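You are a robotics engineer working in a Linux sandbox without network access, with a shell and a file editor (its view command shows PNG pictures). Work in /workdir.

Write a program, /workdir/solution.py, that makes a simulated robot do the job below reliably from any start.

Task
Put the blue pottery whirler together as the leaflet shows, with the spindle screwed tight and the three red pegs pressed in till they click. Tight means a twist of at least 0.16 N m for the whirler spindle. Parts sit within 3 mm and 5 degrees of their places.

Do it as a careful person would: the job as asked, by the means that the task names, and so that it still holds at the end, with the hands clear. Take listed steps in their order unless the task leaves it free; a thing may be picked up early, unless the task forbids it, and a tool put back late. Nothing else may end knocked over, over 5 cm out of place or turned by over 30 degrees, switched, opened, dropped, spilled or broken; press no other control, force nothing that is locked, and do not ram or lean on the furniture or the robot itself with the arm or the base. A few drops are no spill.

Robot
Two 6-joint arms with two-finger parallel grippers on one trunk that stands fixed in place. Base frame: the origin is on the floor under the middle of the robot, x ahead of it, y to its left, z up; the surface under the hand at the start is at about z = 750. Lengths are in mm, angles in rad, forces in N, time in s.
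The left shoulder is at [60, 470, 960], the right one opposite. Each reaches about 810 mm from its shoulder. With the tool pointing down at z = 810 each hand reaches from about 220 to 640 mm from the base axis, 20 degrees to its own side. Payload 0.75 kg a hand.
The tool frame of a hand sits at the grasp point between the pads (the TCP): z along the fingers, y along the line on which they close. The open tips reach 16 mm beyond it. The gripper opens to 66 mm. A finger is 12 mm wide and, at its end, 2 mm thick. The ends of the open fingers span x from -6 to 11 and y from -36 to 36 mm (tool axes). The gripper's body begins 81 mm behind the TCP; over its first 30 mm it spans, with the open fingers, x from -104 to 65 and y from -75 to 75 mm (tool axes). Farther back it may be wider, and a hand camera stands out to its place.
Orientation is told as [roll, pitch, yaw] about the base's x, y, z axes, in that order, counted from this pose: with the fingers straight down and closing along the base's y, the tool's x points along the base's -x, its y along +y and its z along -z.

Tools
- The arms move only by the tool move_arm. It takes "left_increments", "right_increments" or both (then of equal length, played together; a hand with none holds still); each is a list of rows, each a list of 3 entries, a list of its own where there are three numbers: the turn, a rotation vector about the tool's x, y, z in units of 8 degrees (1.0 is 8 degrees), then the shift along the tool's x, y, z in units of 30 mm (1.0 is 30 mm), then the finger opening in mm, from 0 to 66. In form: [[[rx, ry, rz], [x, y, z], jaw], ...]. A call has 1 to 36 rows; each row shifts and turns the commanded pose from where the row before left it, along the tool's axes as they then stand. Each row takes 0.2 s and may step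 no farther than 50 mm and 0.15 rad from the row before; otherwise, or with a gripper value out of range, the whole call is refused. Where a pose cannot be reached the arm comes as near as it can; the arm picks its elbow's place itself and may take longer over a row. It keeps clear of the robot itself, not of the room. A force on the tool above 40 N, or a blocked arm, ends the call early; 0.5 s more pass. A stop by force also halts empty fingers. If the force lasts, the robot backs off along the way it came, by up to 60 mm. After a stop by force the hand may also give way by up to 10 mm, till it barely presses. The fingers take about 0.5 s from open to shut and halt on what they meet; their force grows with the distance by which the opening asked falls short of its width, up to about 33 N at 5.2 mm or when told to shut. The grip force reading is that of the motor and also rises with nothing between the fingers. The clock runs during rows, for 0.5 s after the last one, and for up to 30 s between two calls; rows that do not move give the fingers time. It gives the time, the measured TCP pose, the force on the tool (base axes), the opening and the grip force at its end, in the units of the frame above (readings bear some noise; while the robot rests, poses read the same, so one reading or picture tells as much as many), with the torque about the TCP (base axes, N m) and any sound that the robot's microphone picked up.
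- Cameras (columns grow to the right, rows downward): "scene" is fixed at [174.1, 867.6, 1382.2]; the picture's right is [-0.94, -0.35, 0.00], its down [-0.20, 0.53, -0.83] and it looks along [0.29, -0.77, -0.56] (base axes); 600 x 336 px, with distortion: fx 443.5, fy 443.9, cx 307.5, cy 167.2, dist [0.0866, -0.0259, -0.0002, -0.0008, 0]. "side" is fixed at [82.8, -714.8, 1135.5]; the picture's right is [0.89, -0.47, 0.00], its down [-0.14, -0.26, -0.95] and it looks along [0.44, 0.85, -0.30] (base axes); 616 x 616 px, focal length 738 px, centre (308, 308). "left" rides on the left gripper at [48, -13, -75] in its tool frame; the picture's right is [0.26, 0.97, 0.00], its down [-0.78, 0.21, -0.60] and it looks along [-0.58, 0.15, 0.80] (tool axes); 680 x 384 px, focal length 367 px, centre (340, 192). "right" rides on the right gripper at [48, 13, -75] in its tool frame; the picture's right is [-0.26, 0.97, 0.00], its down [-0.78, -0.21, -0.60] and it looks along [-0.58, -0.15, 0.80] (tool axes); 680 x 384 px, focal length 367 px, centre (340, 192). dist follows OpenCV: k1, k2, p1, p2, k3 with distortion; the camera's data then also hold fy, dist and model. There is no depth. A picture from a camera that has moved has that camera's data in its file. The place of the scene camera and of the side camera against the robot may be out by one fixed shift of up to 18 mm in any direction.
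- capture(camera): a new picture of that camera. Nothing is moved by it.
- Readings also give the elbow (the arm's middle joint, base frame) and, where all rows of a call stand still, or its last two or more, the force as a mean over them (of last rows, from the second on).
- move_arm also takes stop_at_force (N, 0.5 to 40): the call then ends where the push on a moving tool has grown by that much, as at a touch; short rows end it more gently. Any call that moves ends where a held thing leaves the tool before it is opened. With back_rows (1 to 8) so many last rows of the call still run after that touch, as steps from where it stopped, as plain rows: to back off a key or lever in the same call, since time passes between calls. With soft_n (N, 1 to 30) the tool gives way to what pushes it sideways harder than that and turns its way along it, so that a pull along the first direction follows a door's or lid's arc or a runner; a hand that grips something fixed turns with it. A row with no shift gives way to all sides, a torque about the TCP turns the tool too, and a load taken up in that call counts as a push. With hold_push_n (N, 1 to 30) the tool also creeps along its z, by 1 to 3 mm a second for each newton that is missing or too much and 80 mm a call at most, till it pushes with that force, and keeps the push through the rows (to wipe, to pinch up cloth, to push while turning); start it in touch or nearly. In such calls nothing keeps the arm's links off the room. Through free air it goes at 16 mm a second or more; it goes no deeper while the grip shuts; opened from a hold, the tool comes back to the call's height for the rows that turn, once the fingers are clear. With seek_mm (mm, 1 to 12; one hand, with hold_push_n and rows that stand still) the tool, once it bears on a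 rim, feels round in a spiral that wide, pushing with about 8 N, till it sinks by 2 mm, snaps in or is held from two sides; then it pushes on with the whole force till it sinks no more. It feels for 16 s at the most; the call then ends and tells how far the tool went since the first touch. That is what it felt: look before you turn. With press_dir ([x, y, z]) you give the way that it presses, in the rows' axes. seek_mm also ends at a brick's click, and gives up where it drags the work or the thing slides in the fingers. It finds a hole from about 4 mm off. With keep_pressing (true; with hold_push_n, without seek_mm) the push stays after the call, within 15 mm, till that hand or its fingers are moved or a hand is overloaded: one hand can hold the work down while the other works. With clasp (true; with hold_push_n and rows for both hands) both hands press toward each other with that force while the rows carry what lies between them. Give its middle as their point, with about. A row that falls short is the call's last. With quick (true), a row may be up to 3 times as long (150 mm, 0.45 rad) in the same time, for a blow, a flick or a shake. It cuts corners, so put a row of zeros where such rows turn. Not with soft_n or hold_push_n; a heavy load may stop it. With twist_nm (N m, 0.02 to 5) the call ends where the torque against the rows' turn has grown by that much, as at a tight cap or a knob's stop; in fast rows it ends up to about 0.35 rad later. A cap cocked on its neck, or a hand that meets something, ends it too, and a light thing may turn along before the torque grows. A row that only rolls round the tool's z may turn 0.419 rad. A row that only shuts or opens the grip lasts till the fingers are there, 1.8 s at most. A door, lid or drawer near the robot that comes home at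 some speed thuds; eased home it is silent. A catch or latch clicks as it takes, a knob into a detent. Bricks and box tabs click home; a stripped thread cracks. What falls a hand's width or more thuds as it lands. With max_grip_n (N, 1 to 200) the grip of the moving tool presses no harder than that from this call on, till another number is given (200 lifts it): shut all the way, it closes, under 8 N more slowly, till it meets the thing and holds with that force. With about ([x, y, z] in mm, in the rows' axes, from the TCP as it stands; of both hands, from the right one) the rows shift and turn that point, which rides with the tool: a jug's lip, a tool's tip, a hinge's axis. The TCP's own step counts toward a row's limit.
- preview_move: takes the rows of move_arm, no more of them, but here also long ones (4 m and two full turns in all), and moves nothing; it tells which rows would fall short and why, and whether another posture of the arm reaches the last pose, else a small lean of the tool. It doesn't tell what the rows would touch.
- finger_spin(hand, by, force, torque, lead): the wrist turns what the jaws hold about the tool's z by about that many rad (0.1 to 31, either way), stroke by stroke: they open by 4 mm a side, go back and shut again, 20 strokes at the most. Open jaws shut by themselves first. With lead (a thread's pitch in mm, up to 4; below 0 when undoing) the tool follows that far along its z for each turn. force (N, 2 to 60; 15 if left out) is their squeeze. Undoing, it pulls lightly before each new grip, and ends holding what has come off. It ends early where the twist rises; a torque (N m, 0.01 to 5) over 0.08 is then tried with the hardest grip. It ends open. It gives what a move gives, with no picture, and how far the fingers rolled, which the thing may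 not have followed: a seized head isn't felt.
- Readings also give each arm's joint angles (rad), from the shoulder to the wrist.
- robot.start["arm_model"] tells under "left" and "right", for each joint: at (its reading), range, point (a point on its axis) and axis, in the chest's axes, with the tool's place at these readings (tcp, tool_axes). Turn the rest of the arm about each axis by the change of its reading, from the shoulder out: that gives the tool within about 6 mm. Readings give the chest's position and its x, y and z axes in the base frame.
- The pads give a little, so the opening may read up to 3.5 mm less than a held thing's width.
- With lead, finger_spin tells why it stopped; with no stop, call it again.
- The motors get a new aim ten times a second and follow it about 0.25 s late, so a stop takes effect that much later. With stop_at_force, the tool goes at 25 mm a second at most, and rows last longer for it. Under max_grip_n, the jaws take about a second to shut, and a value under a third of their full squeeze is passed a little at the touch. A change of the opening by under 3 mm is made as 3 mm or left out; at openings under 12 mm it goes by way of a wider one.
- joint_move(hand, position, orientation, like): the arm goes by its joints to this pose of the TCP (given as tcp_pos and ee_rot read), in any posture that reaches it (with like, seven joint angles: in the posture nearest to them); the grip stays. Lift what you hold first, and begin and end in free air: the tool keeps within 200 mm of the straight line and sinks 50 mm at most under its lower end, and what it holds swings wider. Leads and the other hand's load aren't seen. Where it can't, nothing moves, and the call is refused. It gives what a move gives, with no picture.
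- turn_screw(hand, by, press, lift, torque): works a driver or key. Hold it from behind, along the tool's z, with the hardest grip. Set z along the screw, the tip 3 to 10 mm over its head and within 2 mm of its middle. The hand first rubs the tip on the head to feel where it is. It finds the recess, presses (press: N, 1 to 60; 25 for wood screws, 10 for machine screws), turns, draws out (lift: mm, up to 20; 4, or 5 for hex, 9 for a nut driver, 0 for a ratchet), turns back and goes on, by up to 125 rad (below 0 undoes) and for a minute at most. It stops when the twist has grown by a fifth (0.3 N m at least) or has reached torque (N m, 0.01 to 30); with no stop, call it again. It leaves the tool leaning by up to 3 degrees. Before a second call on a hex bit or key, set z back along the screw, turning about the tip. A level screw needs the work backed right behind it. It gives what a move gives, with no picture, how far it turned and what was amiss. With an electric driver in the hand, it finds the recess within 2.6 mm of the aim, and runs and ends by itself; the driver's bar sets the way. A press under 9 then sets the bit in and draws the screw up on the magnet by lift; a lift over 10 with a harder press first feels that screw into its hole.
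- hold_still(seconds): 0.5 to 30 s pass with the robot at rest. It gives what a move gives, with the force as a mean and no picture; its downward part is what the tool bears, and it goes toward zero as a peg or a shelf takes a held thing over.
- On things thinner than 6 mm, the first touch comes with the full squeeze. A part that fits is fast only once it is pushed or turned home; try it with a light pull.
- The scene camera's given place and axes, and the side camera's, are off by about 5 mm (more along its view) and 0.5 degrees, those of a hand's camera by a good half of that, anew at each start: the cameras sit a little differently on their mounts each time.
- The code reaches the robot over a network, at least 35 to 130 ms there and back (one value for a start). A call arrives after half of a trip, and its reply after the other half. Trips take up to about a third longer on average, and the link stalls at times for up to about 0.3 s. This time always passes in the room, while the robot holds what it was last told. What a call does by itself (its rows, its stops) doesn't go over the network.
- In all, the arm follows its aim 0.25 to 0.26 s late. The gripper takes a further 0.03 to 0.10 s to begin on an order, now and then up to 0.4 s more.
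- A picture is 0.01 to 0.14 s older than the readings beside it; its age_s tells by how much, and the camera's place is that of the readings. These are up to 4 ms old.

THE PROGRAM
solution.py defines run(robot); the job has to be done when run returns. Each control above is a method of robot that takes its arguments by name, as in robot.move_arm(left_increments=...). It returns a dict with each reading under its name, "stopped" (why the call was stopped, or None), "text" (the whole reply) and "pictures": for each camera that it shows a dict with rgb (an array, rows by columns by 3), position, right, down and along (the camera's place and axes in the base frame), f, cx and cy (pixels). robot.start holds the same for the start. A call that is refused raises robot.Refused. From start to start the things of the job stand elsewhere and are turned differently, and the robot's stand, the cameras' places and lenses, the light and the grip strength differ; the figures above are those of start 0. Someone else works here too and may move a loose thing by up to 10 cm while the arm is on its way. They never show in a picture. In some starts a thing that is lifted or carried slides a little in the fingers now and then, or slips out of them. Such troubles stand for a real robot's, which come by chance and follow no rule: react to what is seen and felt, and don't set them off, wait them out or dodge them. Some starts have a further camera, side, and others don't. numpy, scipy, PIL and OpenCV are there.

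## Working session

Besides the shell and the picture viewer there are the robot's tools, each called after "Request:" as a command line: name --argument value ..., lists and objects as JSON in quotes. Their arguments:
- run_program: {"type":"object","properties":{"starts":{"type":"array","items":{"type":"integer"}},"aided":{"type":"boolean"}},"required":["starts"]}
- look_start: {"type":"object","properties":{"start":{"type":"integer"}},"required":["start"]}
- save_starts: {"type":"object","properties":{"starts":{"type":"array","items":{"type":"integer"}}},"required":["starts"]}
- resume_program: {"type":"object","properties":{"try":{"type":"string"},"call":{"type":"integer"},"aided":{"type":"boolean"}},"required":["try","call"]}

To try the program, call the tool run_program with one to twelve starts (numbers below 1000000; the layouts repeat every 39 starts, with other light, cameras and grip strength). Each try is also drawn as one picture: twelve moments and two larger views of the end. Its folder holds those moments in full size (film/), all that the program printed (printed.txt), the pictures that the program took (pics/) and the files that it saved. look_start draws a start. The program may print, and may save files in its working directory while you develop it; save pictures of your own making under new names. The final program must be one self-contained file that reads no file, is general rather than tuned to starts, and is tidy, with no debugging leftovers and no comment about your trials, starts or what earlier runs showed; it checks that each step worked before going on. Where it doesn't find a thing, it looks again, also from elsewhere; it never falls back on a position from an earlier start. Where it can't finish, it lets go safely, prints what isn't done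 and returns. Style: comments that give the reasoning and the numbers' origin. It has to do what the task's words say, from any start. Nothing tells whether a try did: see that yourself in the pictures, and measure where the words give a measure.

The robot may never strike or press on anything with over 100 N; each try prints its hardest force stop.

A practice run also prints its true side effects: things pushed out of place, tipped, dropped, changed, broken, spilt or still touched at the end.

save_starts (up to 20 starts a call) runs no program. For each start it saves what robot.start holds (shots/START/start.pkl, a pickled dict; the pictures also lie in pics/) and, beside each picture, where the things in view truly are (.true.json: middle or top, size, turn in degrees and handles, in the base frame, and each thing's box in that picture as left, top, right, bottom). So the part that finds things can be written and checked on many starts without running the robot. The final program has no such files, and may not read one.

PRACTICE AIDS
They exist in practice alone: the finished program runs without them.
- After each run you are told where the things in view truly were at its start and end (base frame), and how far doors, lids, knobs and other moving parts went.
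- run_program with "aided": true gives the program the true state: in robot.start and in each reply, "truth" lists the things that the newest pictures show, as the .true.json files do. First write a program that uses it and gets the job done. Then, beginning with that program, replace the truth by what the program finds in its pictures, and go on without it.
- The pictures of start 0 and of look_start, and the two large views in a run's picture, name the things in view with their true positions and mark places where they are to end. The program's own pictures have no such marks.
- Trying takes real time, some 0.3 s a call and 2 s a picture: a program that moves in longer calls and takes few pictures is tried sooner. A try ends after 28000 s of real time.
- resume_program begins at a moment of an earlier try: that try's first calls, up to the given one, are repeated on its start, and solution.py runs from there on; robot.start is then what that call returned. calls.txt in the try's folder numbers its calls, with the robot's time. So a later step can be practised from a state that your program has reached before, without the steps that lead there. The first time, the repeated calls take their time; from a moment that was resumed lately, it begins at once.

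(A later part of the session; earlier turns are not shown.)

```bash
cd /workdir; ls; wc -l src/*; cat build.sh; cat src/p0*; cat src/p1*; cat src/p2*
```

```text
__pycache__
build.sh
dev
pics
runs
shots
solution.py
src
src_v1
src_v2
src_v3
src_v3b
start0
   132 src/p0_base.py
    81 src/p1_kin.py
   241 src/p2_shapes.py
   273 src/p3_vision.py
   138 src/p4_room.py
   132 src/p5_arm.py
   363 src/p6_eyes.py
   162 src/p7_plan.py
   196 src/p8_hands.py
   521 src/p9_job.py
  2239 total
#!/bin/bash
# build.sh experiment.py -> solution.py with tracing ; build.sh -> final
cd /workdir
if [ -n "$1" ]; then cat src/p?_*.py dev/trace.py $1 > solution.py; else cat src/p?_*.py | grep -v '^ *TRACE(' > solution.py; fi
python3 -m py_compile solution.py
"""Put the pottery whirler together as its leaflet shows.

Order of the leaflet: foot, spindle (screwed in), washer, ball ring, washer,
head, three pegs (pressed in).

The arms are soft and their readings are degrees off, so the program first
calibrates each arm and its camera by looking at the foot from several sides.
Parts are found by fitting the edges of their models to the hand cameras'
pictures: on the table before each grip, in the fingers before each fitting,
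and on the whirler afterwards. Lengths are in mm, angles in rad, forces in N.
A pose is a 4 x 4 matrix in the base frame; most helpers take stacks of them.
"""
import copy
import itertools

import cv2
import numpy as np
from numpy.linalg import inv, norm
from scipy.spatial.transform import Rotation

X, Y, Z = np.eye(3)
DEG = np.pi / 180
TABLE = 750.0  # The task's table height; calibration makes it exact by definition.


class Trouble(Exception):
    """A step did not work out; the caller looks again and retries, or gives up."""


class Lost(Exception):
    """The job cannot be finished."""


class Missing(Trouble):
    """A part is not where it was."""

    def __init__(self, thing):
        super().__init__(f'the {thing.shape.name} is not where it was')
        self.thing = thing


# ------------------------------------------------------------------ geometry

def unit(v):
    return v / np.maximum(norm(v, axis=-1, keepdims=True), 1e-12)


def shift(v):
    v = np.asarray(v, float)
    pose = np.tile(np.eye(4), v.shape[:-1] + (1, 1))
    pose[..., :3, 3] = v
    return pose


def turn(axis, angle=1.0):
    vector = np.asarray(axis, float) * np.asarray(angle, float)[..., None]
    pose = shift(np.zeros(vector.shape))
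    matrices = Rotation.from_rotvec(vector.reshape(-1, 3)).as_matrix()
    pose[..., :3, :3] = matrices.reshape(vector.shape + (3,))
    return pose


def frame(axes, origin):
    """The pose whose axes are nearest to the given (rounded) columns."""
    u, _, vt = np.linalg.svd(axes)
    pose = shift(origin)
    pose[:3, :3] = u @ vt
    return pose


def spot(pose):
    return pose[..., :3, 3]


def carry(pose, points):
    return points @ np.swapaxes(pose[..., :3, :3], -1, -2) + pose[..., None, :3, 3]


def nudge(pose, step):
    """Shift a pose by step[:3] and turn it about its origin by step[3:] (base axes)."""
    moved = turn(step[..., 3:]) @ pose
    moved[..., :3, 3] = spot(pose) + step[..., :3]
    return moved


def between(start, end):
    """The step with which nudge takes start to end."""
    matrices = end[..., :3, :3] @ np.swapaxes(start[..., :3, :3], -1, -2)
    vector = Rotation.from_matrix(matrices.reshape(-1, 3, 3)).as_rotvec()
    return np.concatenate([spot(end) - spot(start), vector.reshape(matrices.shape[:-1])], -1)


def aligned(place, pose):
    """place, turned about its own z to be as like pose as it can be."""
    m = inv(place) @ pose
    return place @ turn(Z, np.arctan2(m[1, 0] - m[0, 1], m[0, 0] + m[1, 1]))


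def lean(pose):
    """The angle between a pose's z and the vertical."""
    return np.arccos(np.clip(pose[..., 2, 2], -1, 1))


def apart(a, b):
    """The level distance between points."""
    return norm((a - b)[..., :2], axis=-1)


def grid(*axes):
    return np.stack(np.meshgrid(*axes, indexing='ij'), -1).reshape(-1, len(axes)).astype(float)


def spread(reach, step):
    """Evenly spaced values from -reach to reach, 0 among them."""
    count = int(reach / step + 1e-6)
    return np.arange(-count, count + 1) * step


def around(count):
    return np.arange(count) * 2 * np.pi / count


def scattered(total, count):
    """Up to count indices, spread by the golden ratio so that no pattern is missed."""
    return np.unique(np.int32(np.arange(count) * 0.618034 % 1 * total))


def circle(radius, height, count):
    angles = around(count)
    return np.c_[radius * np.cos(angles), radius * np.sin(angles), np.full(count, float(height))]


# ---------------------------------------------------------------- kinematics

# Link lengths, the upper arm's built-in bend and the ranges are those of
# robot.start["arm_model"]. The elbow is kept from stretching and the wrist from
# straightening, because near those singular postures the arm does not follow well.
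UPPER_ARM, BEND, FOREARM, HAND = 305.85, 0.196, 300.0, 199.7
LOWEST = np.array([-1.7, -1.6, 0.55, -2.7, 0.28, -2.95])
HIGHEST = np.array([1.7, 1.2, 2.7, 2.7, 2.05, 2.95])
FINGERS_DOWN = turn(Y, np.pi)

# How far an arm may be from its model: joint zeros (the task speaks of 2 to 6
# degrees in all), the camera on its mount (half of 5 mm and 0.5 degrees, with a
# reserve), and the shoulder against the table.
ERROR_SIZES = np.r_[np.array([1.5, 1.5, 1.5, 3, 2, 2.5]) * DEG, [3.0] * 3, [0.3 * DEG] * 3, 1.0, 1.0, 3.0, [0.2 * DEG] * 2, 1e-5]


class Chain:
    """One arm's geometry: as the robot reckons it, and as calibration finds it."""

    def __init__(self, name):
        self.side = s = {'left': -1.0, 'right': 1.0}[name]
        self.shoulder = shift([60, -470 * s, 960])
        # The camera's place on the gripper, as given in the task.
        axes = [[-0.256 * s, 0.9667, 0], [-0.7756, -0.2054 * s, -0.597], [-0.577, -0.1528 * s, 0.8023]]
        self.mount = frame(np.transpose(axes), [48.2, 12.8 * s, -74.7])
        self.error = np.zeros(len(ERROR_SIZES))
        self.shunned = []  # Tool poses that have led to trouble.

    def links(self, q):
        """Elbow, wrist and tool, from the shoulder."""
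        upper = turn(Z, self.side * q[..., 0]) @ turn(Y, q[..., 1] + BEND)
        elbow = upper @ shift(Z * UPPER_ARM) @ turn(Y, q[..., 2] - BEND)
        wrist = elbow @ shift(Z * FOREARM) @ turn(Z, self.side * q[..., 3])
        tool = wrist @ turn(Y, q[..., 4]) @ turn(Z, self.side * q[..., 5]) @ shift(Z * HAND)
        return elbow, wrist, tool

    def angles(self, tool):
        """The inverse of links (elbow up, wrist bent forward), and whether it reaches."""
        wrist = spot(tool) - HAND * tool[..., :3, 2]
        cosine = ((wrist ** 2).sum(-1) - UPPER_ARM ** 2 - FOREARM ** 2) / (2 * UPPER_ARM * FOREARM)
        fold = np.arccos(np.clip(cosine, -1, 1))
        waist = np.arctan2(wrist[..., 1], wrist[..., 0])
        pitch = (np.arctan2(norm(wrist[..., :2], axis=-1), wrist[..., 2])
                 - np.arctan2(FOREARM * np.sin(fold), UPPER_ARM + FOREARM * np.cos(fold)))
        rest = turn(Y, -pitch - fold) @ turn(Z, -waist) @ tool
        return np.stack([self.side * waist, pitch - BEND, fold + BEND,
                         self.side * np.arctan2(rest[..., 1, 2], rest[..., 0, 2]), lean(rest),
                         self.side * np.arctan2(rest[..., 2, 1], -rest[..., 2, 0])], -1)

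    def told(self, q):
        """The tool pose that the robot would report at these joint readings."""
        return self.shoulder @ self.links(q)[2]

    def untold(self, pose):
        return self.angles(inv(self.shoulder) @ pose)

    def base(self, error=None):
        return nudge(self.shoulder, (self.error if error is None else error)[12:])

    def tool(self, q, error=None):
        """Where the tool truly is at these joint readings."""
        error = self.error if error is None else error
        return self.base(error) @ self.links(q + error[:6])[2]

    def lens(self, error=None):
        """The camera in the tool's frame."""
        return nudge(self.mount, (self.error if error is None else error)[6:12])

    def camera(self, q, error=None):
        return self.tool(q, error) @ self.lens(error)

    def solve(self, tool):
        """The joint readings at which the tool truly has this pose."""
        return self.angles(inv(self.base()) @ tool) - self.error[:6]

    def leeway(self, q):
        """How far inside the allowed ranges a posture lies; below 0 it is out."""
        room = np.minimum(q - LOWEST, HIGHEST - q).min(-1)
        return np.where(q[..., 2] + self.error[2] > BEND + 0.2, room, -1.0)


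# -------------------------------------------------------------- part models

class Piece:
    """A convex (radius, height) profile, turned about z or swept along an outline."""

    def __init__(self, profile, outline=None, at=(0, 0), step=3.0):
        self.profile = np.array(profile, float)
        self.at = np.r_[at, 0.0]
        self.round = outline is None
        if self.round:
            count = 72 if self.profile[:, 0].max() > 30 else 32
            # Slightly enlarged, so that the polygon's sides straddle the circle.
            outline = circle(1 + (np.pi / count) ** 2 / 2.5, 0, count)[:, :2]
        outline = np.array(outline, float)
        sides = np.roll(outline, -1, 0) - outline
        self.walls = unit(np.c_[sides[:, 1], -sides[:, 0]])
        self.widths = (self.walls * outline).sum(1)
        runs = np.roll(self.profile, -1, 0) - self.profile
        faces = unit(np.c_[runs[:, 1], -runs[:, 0]])
        real = self.profile[:, 0] + np.roll(self.profile[:, 0], -1) > 0  # The axis is no face.
        self.faces, self.levels = faces[real], (faces * self.profile).sum(1)[real]
        corners = np.array([np.c_[outline * r, np.full(len(outline), z)] for r, z in self.profile])
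        normals = unit(np.array([np.c_[self.walls * a, np.full(len(outline), b)] for a, b in faces]))
        edges = []  # Point, direction, and the normals of the two faces that meet there.
        for i, j in np.ndindex(corners.shape[:2]):
            start = corners[i, j]
            for end, other in ((corners[i, (j + 1) % len(outline)], normals[i - 1, j]),
                               (corners[(i + 1) % len(corners), j], normals[i, j - 1])):
                length = norm(end - start)
                if length > 0.3 and normals[i, j] @ other < 0.99999 and norm((start + end)[:2]) > 0.2:
                    count = max(1, int(length / step + 0.43))
                    edges += [(self.at + start + (end - start) * (k + 0.5) / count,
                               (end - start) / length, normals[i, j], other) for k in range(count)]
        self.edges = np.array(edges)
        # Convex bits that together make up the piece: one for each side, if it has a bore.
        sectors = np.concatenate([corners, np.roll(corners, 1, 1)]).swapaxes(0, 1) + self.at
        self.bits = sectors if self.profile[:, 0].min() > 0 else sectors.reshape(1, -1, 3)

    def distance(self, points):
        """At most the distance to the surface; below 0 inside."""
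        points = points - self.at
        if self.round:
            radius = np.hypot(points[..., 0], points[..., 1])
        else:
            radius = (points[..., :2] @ self.walls.T - self.widths).max(-1) + 1
        return (np.stack([radius, points[..., 2]], -1) @ self.faces.T - self.levels).max(-1)


def rod(*profile, **options):
    """A piece without a bore, from the outer points of its profile."""
    return Piece([(0, profile[0][1]), *profile, (0, profile[-1][1])], **options)


def block(half_x, half_y, bottom, top, angle=0.0, **options):
    corners = np.array([[1, -1], [1, 1], [-1, 1], [-1, -1]]) * [half_x, half_y]
    return rod((1, bottom), (1, top), outline=corners @ turn(Z, angle)[:2, :2].T, **options)


def drawn_circle(radius, height, at=(0, 0)):
    """Edges for a circle that shows on a top face, such as the dark of a hole."""
    count = int(np.clip(3 * radius, 12, 48))
    points, up = circle(radius, height, count), np.tile(Z, (count, 1))
    return np.stack([points + np.r_[at, 0], unit(np.cross(up, points)), up, -up], 1)


PROBES = np.geomspace(1, 70, 10)[:, None]  # Where along a line of sight a part may hide its own edge.


class Shape:
    """A part's model: its edges for the cameras, its body for keeping clear.

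    marks are points on it that show its colour. rests lists how it can lie on
    a flat top (the pose over the touched point, for heading 0); headings is how
    many different headings the search tries.
    """

    def __init__(self, name, pieces, colour=None, marks=(), drawn=(), rests=(np.eye(4),), headings=(0.0,)):
        self.name, self.pieces, self.colour = name, pieces, colour
        self.marks, self.rests, self.headings = np.array(marks, float), np.array(rests), np.array(headings)
        edges = list(drawn)
        for piece in pieces:
            bare = np.ones(len(piece.edges), bool)
            for other in pieces:
                if other is not piece:
                    bare &= other.distance(piece.edges[:, 0]) > 0.05
            edges.append(piece.edges[bare])
        self.edges = np.vstack(edges)
        # Creases of under 60 degrees are too faint to count on, except as outlines.
        self.sharp = (self.edges[:, 2] * self.edges[:, 3]).sum(1) < 0.52
        self.planes = (self.edges[:, 2:] * self.edges[:, :1]).sum(2)
        self.low, self.high = self.edges[:, 0].min(0), self.edges[:, 0].max(0)
        self.middle = (self.low + self.high) / 2
        self.radius = norm(self.edges[:, 0] - self.middle, axis=1).max()
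        self.skin = self.edges[scattered(len(self.edges), 120), 0]
        self.bits = [bit for piece in pieces for bit in piece.bits]

    def distance(self, points):
        return np.min([piece.distance(points) for piece in self.pieces], 0)

    def poses(self, headings):
        return (turn(Z, headings)[:, None] @ self.rests).reshape(-1, 4, 4)

    def slants(self):
        """Poses about its middle in which it may lie when it has fallen on something."""
        if len(self.headings) > 1:
            turns = (turn(Z, self.headings)[:, None] @ turn(Y, (90 + spread(45, 15)) * DEG)).reshape(-1, 4, 4)
        else:
            turns = turn(np.concatenate([circle(14 * k * DEG, 0, max(1, 5 * k)) for k in range(4)]))
        return turns @ shift(-self.middle)

    def seen(self, pose, eye, most=None):
        """Points and directions (own frame) of the edges that show from eye."""
        points, along = self.edges[:, 0], self.edges[:, 1]
        eye = carry(inv(pose), eye[None])[0]
        a, b = (self.edges[:, 2:] @ eye > self.planes).T
        shows = np.flatnonzero((a != b) | (a & self.sharp))
        if most:
            shows = shows[scattered(len(shows), most)]
        probes = points[shows, None] + unit(eye - points[shows])[:, None] * PROBES
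        shows = shows[(self.distance(probes) > -0.15).all(1)]
        return points[shows], along[shows]


def lying(height, rise=0.0):
    """A pin-like part on its side, its top end toward +x and raised by the angle rise."""
    return shift(Z * height) @ turn(Y, np.pi / 2 - rise)


# The parts' dimensions were measured in close pictures of them. Foot, head, rings
# and board have their origin in the middle of their underside; spindle and peg
# have it half way along, with z toward the end that is up in the whirler.
FOOT_TOP, FOOT_BOSS = 42.0, 24.0
SPINDLE_TIP, HEX_BOTTOM, HEX_TOP, SPINDLE_TOP = -37.0, -28.0, -12.0, 37.0
PEG_TIP, PEG_SHOULDER, PEG_TOP = -21.0, -10.2, 21.0
HEAD_TOP, HUB = 40.0, 21.0
BOSSES = circle(56, HEAD_TOP, 3)
BOARD_TOP, POST_TOP = 18.0, 26.0
POSTS = np.array([[x, -30, POST_TOP] for x in (-90, -15, 60)], float)

FOOT = Shape(
    'foot',
    [rod((68, 0), (68, 13.3), (61, 19.7), (50, 23.6), (36, 26.4), (24, 28.3)),
     Piece([(6.7, 27), (FOOT_BOSS, 27), (FOOT_BOSS, 39.5), (21.8, FOOT_TOP), (6.7, FOOT_TOP)])],
    'blue', np.r_[circle(58, 21, 10), circle(36, 27, 6)], [drawn_circle(5.24, 39.5)])
# The spindle lies on its hexagon. Its shaft rests on the same top (8 degrees
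# down), or on the board's edge (12 degrees up), where it may have rolled onto a corner.
SPINDLE = Shape(
    'spindle',
    [rod((1, HEX_BOTTOM), (1, HEX_TOP), outline=carry(turn(Z, np.pi / 6), circle(17.32, 0, 6))[:, :2]),
     rod((8, HEX_TOP - 0.5), (8, 35.5), (6.5, SPINDLE_TOP)),
     rod((4.6, SPINDLE_TIP), (4.6, HEX_BOTTOM + 0.5))],
    'grey', np.outer([0, -22, -16, -8, 8, 16, 24, 32], Z),
    rests=[lying(13.3, -8 * DEG), lying(21, 12 * DEG), lying(22.5, 12 * DEG) @ turn(Z, 30 * DEG)], headings=around(36))
PEG = Shape(
    'peg',
    [rod((8, PEG_SHOULDER), (8, 18.3), (5.3, PEG_TOP)), rod((3, PEG_TIP), (4, -20), (4, PEG_SHOULDER + 0.5))],
    'red', np.outer([3, -7, -2, 8, 13, 18], Z), rests=[lying(8)], headings=around(24))
WASHER = Shape(
    'washer', [Piece([(8.5, 1), (9.5, 0), (18.4, 0), (19, 0.6), (19, 6.4), (18.4, 7), (9.5, 7), (8.5, 6)])],
    'grey', circle(16, 7, 10))
# The ball ring's cage is 5.3 thick; its balls stand out to 8.
BALL_RING = Shape(
    'ball ring', [Piece([(8.5, 1.35), (18.4, 1.35), (19, 1.95), (19, 6.05), (18.4, 6.65), (8.5, 6.65)])],
    'warm', circle(17.5, 6.65, 10))
THICKNESS = {WASHER: 7.0, BALL_RING: 8.0}
# The head's round pieces are searched for first, because they need no heading.
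RIM = Shape('rim', [Piece([(66, 26), (80, 26), (80, HEAD_TOP), (66, HEAD_TOP)]), rod((HUB, 0), (HUB, HEAD_TOP))],
            'grey', np.r_[[HEAD_TOP * Z], circle(14, HEAD_TOP, 3), circle(70, HEAD_TOP, 12)])
HEAD = Shape(
    'head',
    RIM.pieces
    + [block(23.5, 3.65, 30, HEAD_TOP, angle, at=middle[:2], step=5)
       for angle, middle in zip(around(3), -circle(43, 0, 3))]
    + [block(14, 3.65, 30, HEAD_TOP, angle, at=middle[:2], step=5)
       for angle, middle in zip(around(3), circle(33.5, 0, 3))]
    + [Piece([(4.8, 26), (11, 26), (11, HEAD_TOP), (4.8, HEAD_TOP)], at=boss[:2]) for boss in BOSSES],
    'grey', RIM.marks, headings=around(90)[:30])
BOARD = Shape(
    'board', [block(125, 60, 0, BOARD_TOP, step=8)]
    + [rod((14, BOARD_TOP), (14, POST_TOP), (6, POST_TOP + 5), at=post[:2], step=30) for post in POSTS],
    drawn=[drawn_circle(r, BOARD_TOP, (x, 30)) for x, r in ((-90, 4.6), (-30, 4.6), (30, 4.6), (95, 5.3))],
    headings=around(120))
# The leaflet is 420 wide and 306 tall, and leans back by 30 degrees from its lower edge.
LEANING = shift(5 * Z) @ turn(Y, 30 * DEG)
SHEET = Shape('sheet', [block(1, 210, 0, 306, step=14)], 'grey', grid([-1], spread(200, 50), [12, 150]),
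              rests=[LEANING], headings=spread(21, 3) * DEG)
LEAFLET = Shape('leaflet', [block(70, 210, 0, 306, at=(69, 0), step=14)])  # With the stand behind it.

# A finger as its outline in the hand's camera gives it: corners as x, distance out
# from the jaw's face, z. It is a wedge whose middle lies 2.6 off the tool's axis,
# with a round lump at its root.
PAD_X, FINGERTIP, OPEN = 2.6, 16.0, 66.0
WEDGE = np.array([[PAD_X + side * x, out, z] for side in (-1, 1) for x, out, z in
                  ((5.1, 0, FINGERTIP), (5.1, 2.8, FINGERTIP), (28.5, 6.8, -62), (22, 34.3, -62))])
LUMP = np.array([[x, out, z] for out in (8, 34) for x, z in ((0, -48), (24, -45), (32, -53), (34, -66), (0, -66))])


def both_fingers(points, width):
    return np.array([(points + Y * width / 2) * [1, side, 1] for side in (-1, 1)])


class Group:
    """Things that stand together, as one model to fit; its frame is that of the first."""

    colour = None

    def __init__(self, things):
        self.members = [(thing.shape, inv(things[0].pose) @ thing.pose) for thing in things]

    def seen(self, pose, eye, most=None):
        edges, inner_eye = [], carry(inv(pose), eye[None])
        for shape, place in self.members:
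            points, along = shape.seen(pose @ place, eye)
            edges.append((carry(place, points), along @ place[:3, :3].T))
        points, along = (np.concatenate(column) for column in zip(*edges))
        probes = points[:, None] + unit(inner_eye - points)[:, None] * PROBES
        shows = np.all([shape.distance(carry(inv(place), probes)) > -0.5 for shape, place in self.members], (0, 2))
        return points[shows], along[shows]


class OpenFingers:
    """The open fingers as a model to fit: they show how the camera sits on its hand."""

    colour = None

    @staticmethod
    def seen(pose, eye, most=None):
        eye = carry(inv(pose), eye[None])
        points, along = [], []
        for corners in both_fingers(WEDGE, OPEN):
            rays = corners - eye
            outline = corners[cv2.convexHull(np.float32(rays[:, :2] / rays[:, 2:]), returnPoints=False)[:, 0]]
            for start, end in zip(outline, np.roll(outline, -1, 0)):
                points += list(np.linspace(start, end, 2 + int(norm(end - start) ** 0.7 * 2.5))[1:-1])
                along += [unit(end - start)] * (len(points) - len(along))
        near_tip = np.flatnonzero(np.array(points)[:, 2] > -30)
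        if most:
            near_tip = near_tip[scattered(len(near_tip), most)]
        return np.array(points)[near_tip], np.array(along)[near_tip]
```

```bash
cd /workdir; cat src/p3*; cat src/p4*
```

```text
# -------------------------------------------------------------------- vision

GLARE = 248  # Pixels this bright have lost their colour.


class View:
    """A hand camera's picture, and where that camera stood."""

    def __init__(self, picture, arm):
        self.arm, self.width, self.load = arm, arm.width, copy.copy(arm.load)
        told = frame(np.c_[picture['right'], picture['down'], picture['along']], picture['position'])
        self.q = arm.untold(told @ inv(arm.mount))
        self.rgb = picture['rgb']
        self.focal, self.centre = picture['f'], np.array([picture['cx'], picture['cy']]) - 0.5
        self.size = np.array(self.rgb.shape[1::-1])
        self.place()

    def place(self):
        """Take up the arm's present calibration, and blank out the fingers."""
        self.camera, self.tool = self.arm.camera(self.q), self.arm.tool(self.q)
        self.eye = spot(self.camera)
        self.free, self.maps = self.between_fingers(self.arm, self.width), {}
        self.heeded = np.ones_like(self.free)  # Where edges count.

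    def between_fingers(self, arm, width=OPEN, load=None):
        """The pixels that an arm's fingers, and what they hold, leave free in its camera."""
        mask, tool = np.ones(self.rgb.shape[:2], np.uint8), self.camera @ inv(arm.lens())
        for corners in (*both_fingers(WEDGE, width), *both_fingers(LUMP, width)):
            self.blank(mask, carry(tool, corners))
        for bit in load.shape.bits if load else []:
            self.blank(mask, carry(tool @ load.pose, bit))
        return mask

    def blank(self, mask, points):
        points = points[(points - self.eye) @ self.camera[:3, 2] > 5]
        if len(points):
            outline = cv2.convexHull(np.int32(np.clip(self.project(points), -5000, 5000)))
            cv2.fillConvexPoly(mask, outline, 0)
            cv2.polylines(mask, [outline], True, 0, 7)

    def beside(self, things):
        """The free pixels that neither the load nor any of these things covers."""
        mask = self.between_fingers(self.arm, self.width, self.load)
        for thing in things:
            for bit in thing.shape.bits:
                self.blank(mask, carry(thing.pose, bit))
        return mask

    def past(self, things):
        """This view, for what lies behind the load and these things."""
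        view = copy.copy(self)
        view.free, view.maps = self.beside(things), {}
        return view

    def only(self, colour):
        """This view without the edges that lie away from a colour."""
        view = copy.copy(self)
        view.heeded, view.maps = cv2.dilate(np.uint8(self.colour(colour) > 0.5), np.ones((5, 5))), {}
        return view

    def pixels(self, local):
        return local[..., :2] / np.maximum(local[..., 2:], 1) * self.focal + self.centre

    def project(self, points):
        return self.pixels((points - self.eye) @ self.camera[:3, :3])

    def look_up(self, image, pixels, outside=0):
        u, v = np.moveaxis(np.clip(pixels + 0.5, 2, self.size - 3).astype(int), -1, 0)
        return np.where((u > 2) & (v > 2) & (u < self.size[0] - 3) & (v < self.size[1] - 3), image[v, u], outside)

    def shows(self, points):
        return self.look_up(self.free, self.project(points)) > 0

    def tints(self):
        """Per pixel, log(red / blue) and log(red / green): these ignore brightness."""
        red, green, blue = np.log(cv2.blur(self.rgb, (3, 3)).astype(np.float32) + 8).transpose(2, 0, 1)
        return red - blue, red - green

    def wood(self):
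        """Tints from the middle of the work area, most of which is bare table."""
        points = grid(np.arange(280, 620, 8), np.arange(-220, 340, 8), [TABLE])
        pixels = self.project(points[self.shows(points)])
        pixels = pixels[self.look_up(self.rgb[..., 0], pixels) < GLARE]
        return np.array([self.look_up(tint, pixels) for tint in self.tints()])

    def colour(self, name):
        """How well each pixel has a colour (0 to 1), judged against the table's wood."""
        if name not in self.maps:
            warmth, redness = (tint - wood for tint, wood in zip(self.tints(), self.arm.wood))
            margin = {'blue': -0.6 - warmth, 'red': redness - 0.4,
                      'grey': np.minimum(-0.15 - warmth, warmth + 1.0),
                      'warm': np.minimum(warmth + 0.15, 0.4 - redness)}[name]  # Wood and brass.
            fits = np.clip(0.5 + margin * 6, 0, 1)
            if name in ('grey', 'warm'):  # In glare, wood and metal look alike.
                fits[self.rgb[..., :2].min(2) >= GLARE] = 0.55
            self.maps[name] = np.where(self.free, fits, 0.3).astype(np.float32)
        return self.maps[name]

    def stark(self):
        """The picture with departures from the wood's colour stressed, and shadows on it subdued."""
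        if 'stark' not in self.maps:
            warmth, redness = self.arm.wood
            wood = unit(np.exp([0, -redness, -warmth]))
            self.maps['stark'] = self.rgb @ np.float32(2 * np.eye(3) - 1.3 * np.outer(wood, wood))
        return self.maps['stark']

    def edge_maps(self, slack):
        """For eight directions, how clear an edge runs that way within slack pixels."""
        if 0 not in self.maps:
            smooth = cv2.GaussianBlur(self.stark(), (0, 0), 0.8)
            dx, dy = cv2.Sobel(smooth, -1, 1, 0, scale=1 / 8), cv2.Sobel(smooth, -1, 0, 1, scale=1 / 8)
            xx, xy, yy = (dx * dx).sum(2), (dx * dy).sum(2), (dy * dy).sum(2)
            across = [s * s * xx - 2 * s * c * xy + c * c * yy for c, s, _ in np.float32(circle(1, 0, 16)[:8])]
            # Wood grain and noise stay under 3 grey levels a pixel; 15 is a sure edge.
            strength = np.clip((np.sqrt(xx + yy) - 3) / 12, 0, 1) * self.free * self.heeded
            self.maps[0] = np.uint8([255 * strength * np.clip(a / (xx + yy + 1), 0, 1) ** 4 for a in across])
        if slack not in self.maps:
            wide, narrow = (cv2.getStructuringElement(cv2.MORPH_ELLIPSE, (2 * r + 1,) * 2) for r in (slack, slack // 2))
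            maps = np.array([cv2.dilate(m, wide) // 2 + cv2.dilate(m, narrow) // 2 for m in self.maps[0]])
            maps[:, self.free == 0] = maps[:, [0, -1]] = maps[:, :, [0, -1]] = 70  # Unseen: neither for nor against.
            self.maps[slack] = maps
        return self.maps[slack]

    def rate(self, shape, poses, offsets, slack):
        """Scores (0 to 1) for each pose at each offset; edges may be slack mm off."""
        middle = offsets.mean(0)
        pixels = self.focal * slack / norm(spot(poses[0]) + middle - self.eye)
        maps = self.edge_maps(int(np.clip(round(pixels), 1, 12)))
        axes = self.camera[:3, :3]
        moves = np.float32(offsets @ axes)[:, None]

        def indices(points):
            local = np.float32((points - self.eye) @ axes) + moves
            scale = self.focal / np.maximum(local[..., 2], 1)
            return [np.clip(local[..., k] * scale + np.float32(self.centre[k] + 0.5), 0, self.size[k] - 1).astype(int)
                    for k in (1, 0)]

        scores = []
        for pose in poses:
            points, along = shape.seen(pose, self.eye - middle, 90)
            points, along = carry(pose, points), along @ pose[:3, :3].T
            du, dv = (self.project(points + middle + along) - self.project(points + middle)).T
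            ways = np.round(np.arctan2(dv, du) * 8 / np.pi).astype(int) % 8
            score = maps[(ways, *indices(points))].mean(1) / 255
            if shape.colour:
                score = 0.7 * score + 0.3 * self.colour(shape.colour)[tuple(indices(carry(pose, shape.marks)))].mean(1)
            scores.append(score)
        return np.array(scores)

    def edges(self, points, along, reach):
        """Look reach pixels to both sides of model edges for the picture's edge.

        Gives the normals in the picture, how far along them the edge lies, its
        contrast, and whether the place can be seen at all.
        """
        pixels = self.project(points)
        tangents = unit(self.project(points + 0.2 * along) - pixels)
        normals = np.c_[-tangents[:, 1], tangents[:, 0]]
        steps = spread(reach + 1.5, 0.5)
        where = (pixels[:, None, None] + steps[:, None, None] * normals[:, None, None]
                 + spread(1.5, 1.5)[:, None] * tangents[:, None, None])
        samples = cv2.remap(self.stark(), np.float32(where.reshape(len(points), -1, 2)), None, cv2.INTER_LINEAR,
                            borderMode=cv2.BORDER_REPLICATE)
        profile = samples.reshape(where.shape[:3] + (3,)).mean(2)
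        slope = norm(profile[:, 4:] - profile[:, :-4], axis=2)
        before, here, after, steps = slope[:, :-2], slope[:, 1:-1], slope[:, 2:], steps[3:-3]
        peaks = here * (here >= before) * (here > after) * self.look_up(self.heeded, where[:, 3:-3, 1])
        best = np.arange(len(points)), (peaks * np.exp(-0.8 * (steps / reach) ** 2)).argmax(1)
        bend = np.minimum(before[best] - 2 * here[best] + after[best], -1e-6)
        offsets = steps[best[1]] + np.clip(0.25 * (before[best] - after[best]) / bend, -0.5, 0.5)
        clear = self.look_up(self.free, pixels) * self.look_up(self.free, pixels + offsets[:, None] * normals)
        return normals, offsets, peaks[best] * clear, clear > 0


def doubt(sizes, axes=np.eye(4)):
    """The information matrix of a pose known to these sizes (mm, degrees) along axes."""
    rotation = np.kron(np.eye(2), axes[:3, :3])
    return rotation @ np.diag((np.array(sizes, float) * ([1] * 3 + [DEG] * 3)) ** -2.0) @ rotation.T


class Fit:
    """A model drawn onto the edges in some views, starting from a guess.

    match is the share of its visible edges that the pictures confirm, visible the
    share that is in view, and knowledge the information that the edges gave.
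    """

    def __init__(self, shape, guess, views, prior, slack=3.0):
        self.shape, self.pose = shape, guess
        widest = np.clip(slack * views[-1].focal / norm(spot(guess) - views[-1].eye), 3, 14)
        for reach in np.r_[np.geomspace(widest, 2, 5), 1.5]:
            rows, offsets, contrast, clear = (np.concatenate(column) for column in
                                              zip(*[self.compare(view, reach) for view in views]))
            step, drift = np.zeros(6), between(guess, self.pose)
            for _ in range(6):
                # Faint edges count less, and far ones are likely something else's.
                weights = np.clip((contrast - 7) / 14, 0, 1) / (1 + ((offsets - rows @ step) * 4 / reach) ** 2)
                self.knowledge = rows.T @ (rows * weights[:, None])
                step = np.linalg.solve(self.knowledge + prior, rows.T @ (weights * offsets) - prior @ drift)
            self.pose = nudge(self.pose, step)
        self.visible = clear.mean()
        self.match = ((contrast > 10) & (np.abs(offsets - rows @ step) < 1)).sum() / (clear.sum() + 3)
        self.tint = 1.0
        if shape.colour:
            marks = carry(self.pose, shape.marks)
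            tints = [view.look_up(view.colour(shape.colour), view.project(marks))[view.shows(marks)] for view in views]
            self.tint = (np.concatenate(tints).sum() + 0.25) / (sum(map(len, tints)) + 0.5)

    def compare(self, view, reach):
        points, along = self.shape.seen(self.pose, view.eye)
        points = carry(self.pose, points)
        normals, offsets, contrast, clear = view.edges(points, along @ self.pose[:3, :3].T, reach)
        # How each point's picture moves along its normal as the model shifts and turns.
        local = (points - view.eye) @ view.camera[:3, :3]
        inward = -(normals * local[:, :2]).sum(1) / local[:, 2]
        pull = np.c_[normals, inward] * view.focal / local[:, 2:] @ view.camera[:3, :3].T
        return np.c_[pull, np.cross(points - spot(self.pose), pull)], offsets, contrast, clear


def best_poses(views, shape, poses, offsets, slack, count=3):
    """The best-rated poses that lie clearly apart, as (score, pose)."""
    scores = np.mean([view.rate(shape, poses, offsets, slack) for view in views], 0)
    found = []
    for _ in range(min(count, len(offsets))):
        which, where = np.unravel_index(scores.argmax(), scores.shape)
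        found.append((scores[which, where], shift(offsets[where]) @ poses[which]))
        scores[np.ix_(norm(poses[:, :3, :3] - poses[which, :3, :3], axis=(1, 2)) < 0.6,
                      norm(offsets - offsets[where], axis=1) < 4 * slack)] = 0
    return found


def showing_best(views, masks, points, count):
    """The views that show these points best: most of them, and from near."""
    worth = np.array([view.look_up(mask, view.project(points)).mean() ** 2 / norm(view.eye - points.mean(0))
                      for view, mask in zip(views, masks)])
    return [views[k] for k in np.argsort(-worth)[:count] if worth[k] > 0.25 * worth.max()]


def scan(views, masks, shape, places, step, fallen=False):
    """Guesses (score, pose) for a part from the pixels in masks.

    It rests on one of places, or if it has fallen, it lies aslant with its middle there.
    """
    poses = shape.slants() if fallen else shape.poses(shape.headings)
    middles, pin = places + carry(poses[0], shape.middle[None]), len(shape.headings) > 1
    # The part's colour must show there from most sides; that spares most of the search.
    shown, votes = np.zeros((2, len(views), len(places)))
    for k, (view, mask) in enumerate(zip(views, masks)):
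        shown[k] = view.look_up(mask, view.project(middles)) * (norm(middles - view.eye, axis=1) < 560)
        there = shown[k] > 0
        if pin:
            tint, marks = cv2.dilate(view.colour(shape.colour), np.ones((5, 5))), middles[there, None]
        else:
            tint, marks = view.colour(shape.colour), places[there, None] + carry(poses[0], shape.marks[::2])
        votes[k, there] = view.look_up(tint, view.project(marks), 0.4).mean(1)
    keep = votes.sum(0) > 0.57 * shown.sum(0) + 0.02
    if pin:  # So must edges, close by.
        busy = [view.look_up(cv2.blur(view.edge_maps(0).max(0), (25, 25)), view.project(middles)) for view in views]
        keep &= ((np.array(busy) - 25.0) * shown).sum(0) > 0
    places, shown = places[keep], shown[:, keep]
    # Wood shows round a part on the table, but not round things on the floor.
    round_about = places[:, None] + circle(min(shape.radius, 85) + 8, 0, 8)
    wood = [view.look_up(view.colour('warm'), view.project(round_about), 0.3).mean(1) for view in views]
    keep = fallen | (((np.array(wood) - 0.42) * shown).sum(0) > 0)
    # Which edges show depends on the direction of sight, so the search goes by tiles.
    places, found = places[keep], []
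    tiles = np.unique(places // [70, 70, 40 if fallen else 5], axis=0, return_inverse=True)[1].ravel()
    for tile in np.unique(tiles):
        own = places[tiles == tile]
        best = showing_best(views, masks, np.resize(own, shape.skin.shape) + carry(poses[0], shape.skin), 2)
        found += best_poses(best, shape, poses, own, 0.7 * step, 2) if best else []
    return sorted(found, key=lambda guess: -guess[0])

# ------------------------------------------------------------- keeping clear

class Thing:
    """A part and where it is believed to be."""

    def __init__(self, shape, pose):
        self.shape, self.pose = shape, pose

    @property
    def middle(self):
        return carry(self.pose, self.shape.middle[None])[0]

    def distance(self, points):
        """Exact enough within 25 mm; farther off, the distance to a ball or box round it."""
        distance = norm(points - self.middle, axis=-1) - self.shape.radius
        near = distance < 100
        if near.any():
            local = carry(inv(self.pose), points[near])
            boxed = np.maximum(self.shape.low - local, local - self.shape.high).max(-1)
            boxed[boxed < 25] = self.shape.distance(local[boxed < 25])
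            distance[near] = boxed
        return distance


def finger_points():
    """Points all over a finger's wedge, closest together at its tip."""
    tips, roots = WEDGE[[0, 1, 4, 5]], WEDGE[[2, 3, 6, 7]]
    rings = tips + (roots - tips) * (np.array([0, 3, 6, 9, 12.5, 16, 20, 24, 29, 35, 42, 50, 58, 68, 78]) / 78)[:, None, None]
    return np.concatenate([rings, (rings[:, :2] + rings[:, 2:]) / 2], 1).reshape(-1, 3)


FINGER = np.r_[finger_points(), LUMP]
# The gripper's body in the tool's frame, measured with the other hand's camera:
# the fingers' rail, the camera, the large box opposite it, and the wrist.
BOX = grid([-116, -88, -62], [-24, 0, 24], [-98, -120, -142])
BODY = np.r_[grid([-29, 0, 29], spread(74, 18.5), [-77]), grid([-29, 29], spread(74, 37), [-104]),
             grid([44, 65], [-32, 0, 32], [-74, -96]), BOX, circle(32, -135, 6), circle(32, -170, 6)]
BODY_MARGIN = 7.0  # Covers the gaps between the body's points.
MARGIN = 22.0      # The room kept on the way: a fast arm cuts corners and trails by a centimetre.


def off_line(points, start, end):
    """Distances of points from stretches (one stretch for each set of points)."""
    run, points = (end - start)[:, None], points - start[:, None]
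    share = np.clip((points * run).sum(-1) / (run * run).sum(-1), 0, 1)
    return norm(points - share[..., None] * run, axis=-1)


def off_platform(points):
    """The robot's own platform ends at x = 165 and is 100 higher than the table."""
    return np.maximum(points[..., 0] - 165, points[..., 2] - TABLE - 100)


class Room:
    """What stands on the table, and how a hand gets past it."""

    def __init__(self, things=(), unknown=0.0, wall=None):
        self.things, self.chance = list(things), np.random.default_rng(1)
        self.unknown = unknown  # Things not yet found, or moved since, may lie this high anywhere.
        self.wall = wall        # Till the leaflet is found, it may rise anywhere beyond this x.

    def of(self, shape):
        return [thing for thing in self.things if thing.shape is shape]

    def distance(self, points, table=True):
        x, _, z = np.moveaxis(points, -1, 0)
        distance = off_platform(points) - 5
        if table:
            # Fingers may come closer to the table than to things: a touch there does no harm.
            # The layer in which unknown things may lie is not forbidden, but counts as tight.
            height = z - TABLE + 2 + np.clip(z - TABLE + 2, 0, 4)
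            distance = np.minimum(distance, np.maximum(height - self.unknown, height * MARGIN / (MARGIN + self.unknown)))
        if self.wall and not self.of(LEAFLET):
            distance = np.minimum(distance, (self.wall - x) * np.cos(30 * DEG) + (z - TABLE) * np.sin(30 * DEG))
        for thing in self.things:
            distance = np.minimum(distance, thing.distance(points))
        return distance

    def clearance(self, arm, q, jaw, load=None):
        """For each posture, the least room round arm, fingers and load."""
        elbow, wrist, tool = (arm.base() @ link for link in arm.links(q + arm.error[:6]))
        forearm = spot(wrist)[:, None] + (spot(elbow) - spot(wrist))[:, None] * np.array([[0], [0.2], [0.4]])
        fingers = both_fingers(FINGER, np.reshape(jaw, (-1, 1, 1)))
        points = [np.concatenate([carry(tool, finger) for finger in fingers], 1), carry(tool, BODY), forearm]
        margins = [0, BODY_MARGIN, 50]
        if load:
            points, margins = points + [carry(tool @ load.pose, load.shape.skin)], margins + [0]
        margins = np.repeat(margins, [len(part[0]) for part in points])
        room = (self.distance(np.concatenate(points, 1)) - margins).min(1)
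        # The gripper must also stay off its own forearm, upper arm and shoulder, and
        # the robot will not bring it within 22 of the platform, by its own reckoning.
        shoulder = np.tile(spot(arm.shoulder), (len(q), 1))
        barred = ((off_line(carry(tool, BOX), spot(elbow), spot(wrist)).min(1) < 42)
                  | (off_line(points[1], shoulder, spot(elbow)).min(1) < 70)
                  | (off_line(points[1], shoulder, shoulder - 110 * Z).min(1) < 95)
                  | (off_platform(carry(arm.told(q), BODY)).min(1) < 22))
        return np.where(barred | (arm.leeway(q) < -0.05), -1, room)

    def ways(self, arm, goal):
        """Ways to try: straight in the joints, arching up from the shoulder, or backing into the open first."""
        yield [goal]
        for rise, fold in grid([0.12, 0.25, 0.4], [1, 0]):
            high = np.clip(np.array([arm.q, goal]) + [0, -rise, fold * rise, 0, 0, 0], LOWEST, HIGHEST)
            yield from ([high.mean(0), goal], [high[0], goal], [high[1], goal], [*high, goal])
        exits = []
        for end in (arm.q, goal):
            near = np.clip(end + self.chance.normal(size=(120, 6)) * 55 / LEVERS, LOWEST, HIGHEST)
            room = [np.minimum(self.clearance(arm, end + share * (near - end), arm.width, arm.load), 70 * share)
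                    for share in (0.25, 0.5, 1)]
            exits.append(near[np.argsort(-np.sum(room, 0))[:3]])
        for first, last in itertools.product(*exits):
            middle = (first + last) / 2
            yield from ([first, last, goal], [first, np.r_[middle[0], PARKED[1:3], middle[3:]], last, goal],
                        [first, np.r_[first[0], PARKED[1:]], np.r_[last[0], PARKED[1:]], last, goal])

    def route(self, arm, goal):
        """Postures that lead the arm to goal and the pace that suits them, or None.

        Near a tight end the way may be as tight. Where no way has the full margin,
        half of it will do for an arm that goes slowly.
        """
        ends = self.clearance(arm, np.array([arm.q, goal]), arm.width, arm.load) - 2.5
        for margin, pace in ((MARGIN, 30 if arm.load else 44), (MARGIN / 2, 14)):
            for way in self.ways(arm, goal):
                steps = np.concatenate([np.linspace(a, b, 3 + int(np.abs((b - a) * LEVERS).sum() / margin))
                                        for a, b in zip([arm.q] + way, way)])
                from_ends = np.abs((steps[:, None] - [arm.q, goal]) * LEVERS).max(2)
                needed = np.minimum(margin, (ends + margin / 150 * from_ends).min(1))
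                if all((self.clearance(arm, steps[part], arm.width, arm.load) >= needed[part]).all()
                       for part in (slice(2, None, 4), slice(None))):
                    return way, pace
        return None


LEVERS = np.array([500, 500, 380, 180, 200, 100])  # Roughly how far the gripper goes per rad of each joint.
PARKED = np.array([0.0, -0.5, 2.0, 0.0, 1.6, 0.0])  # Hand high in front of its own shoulder.
```

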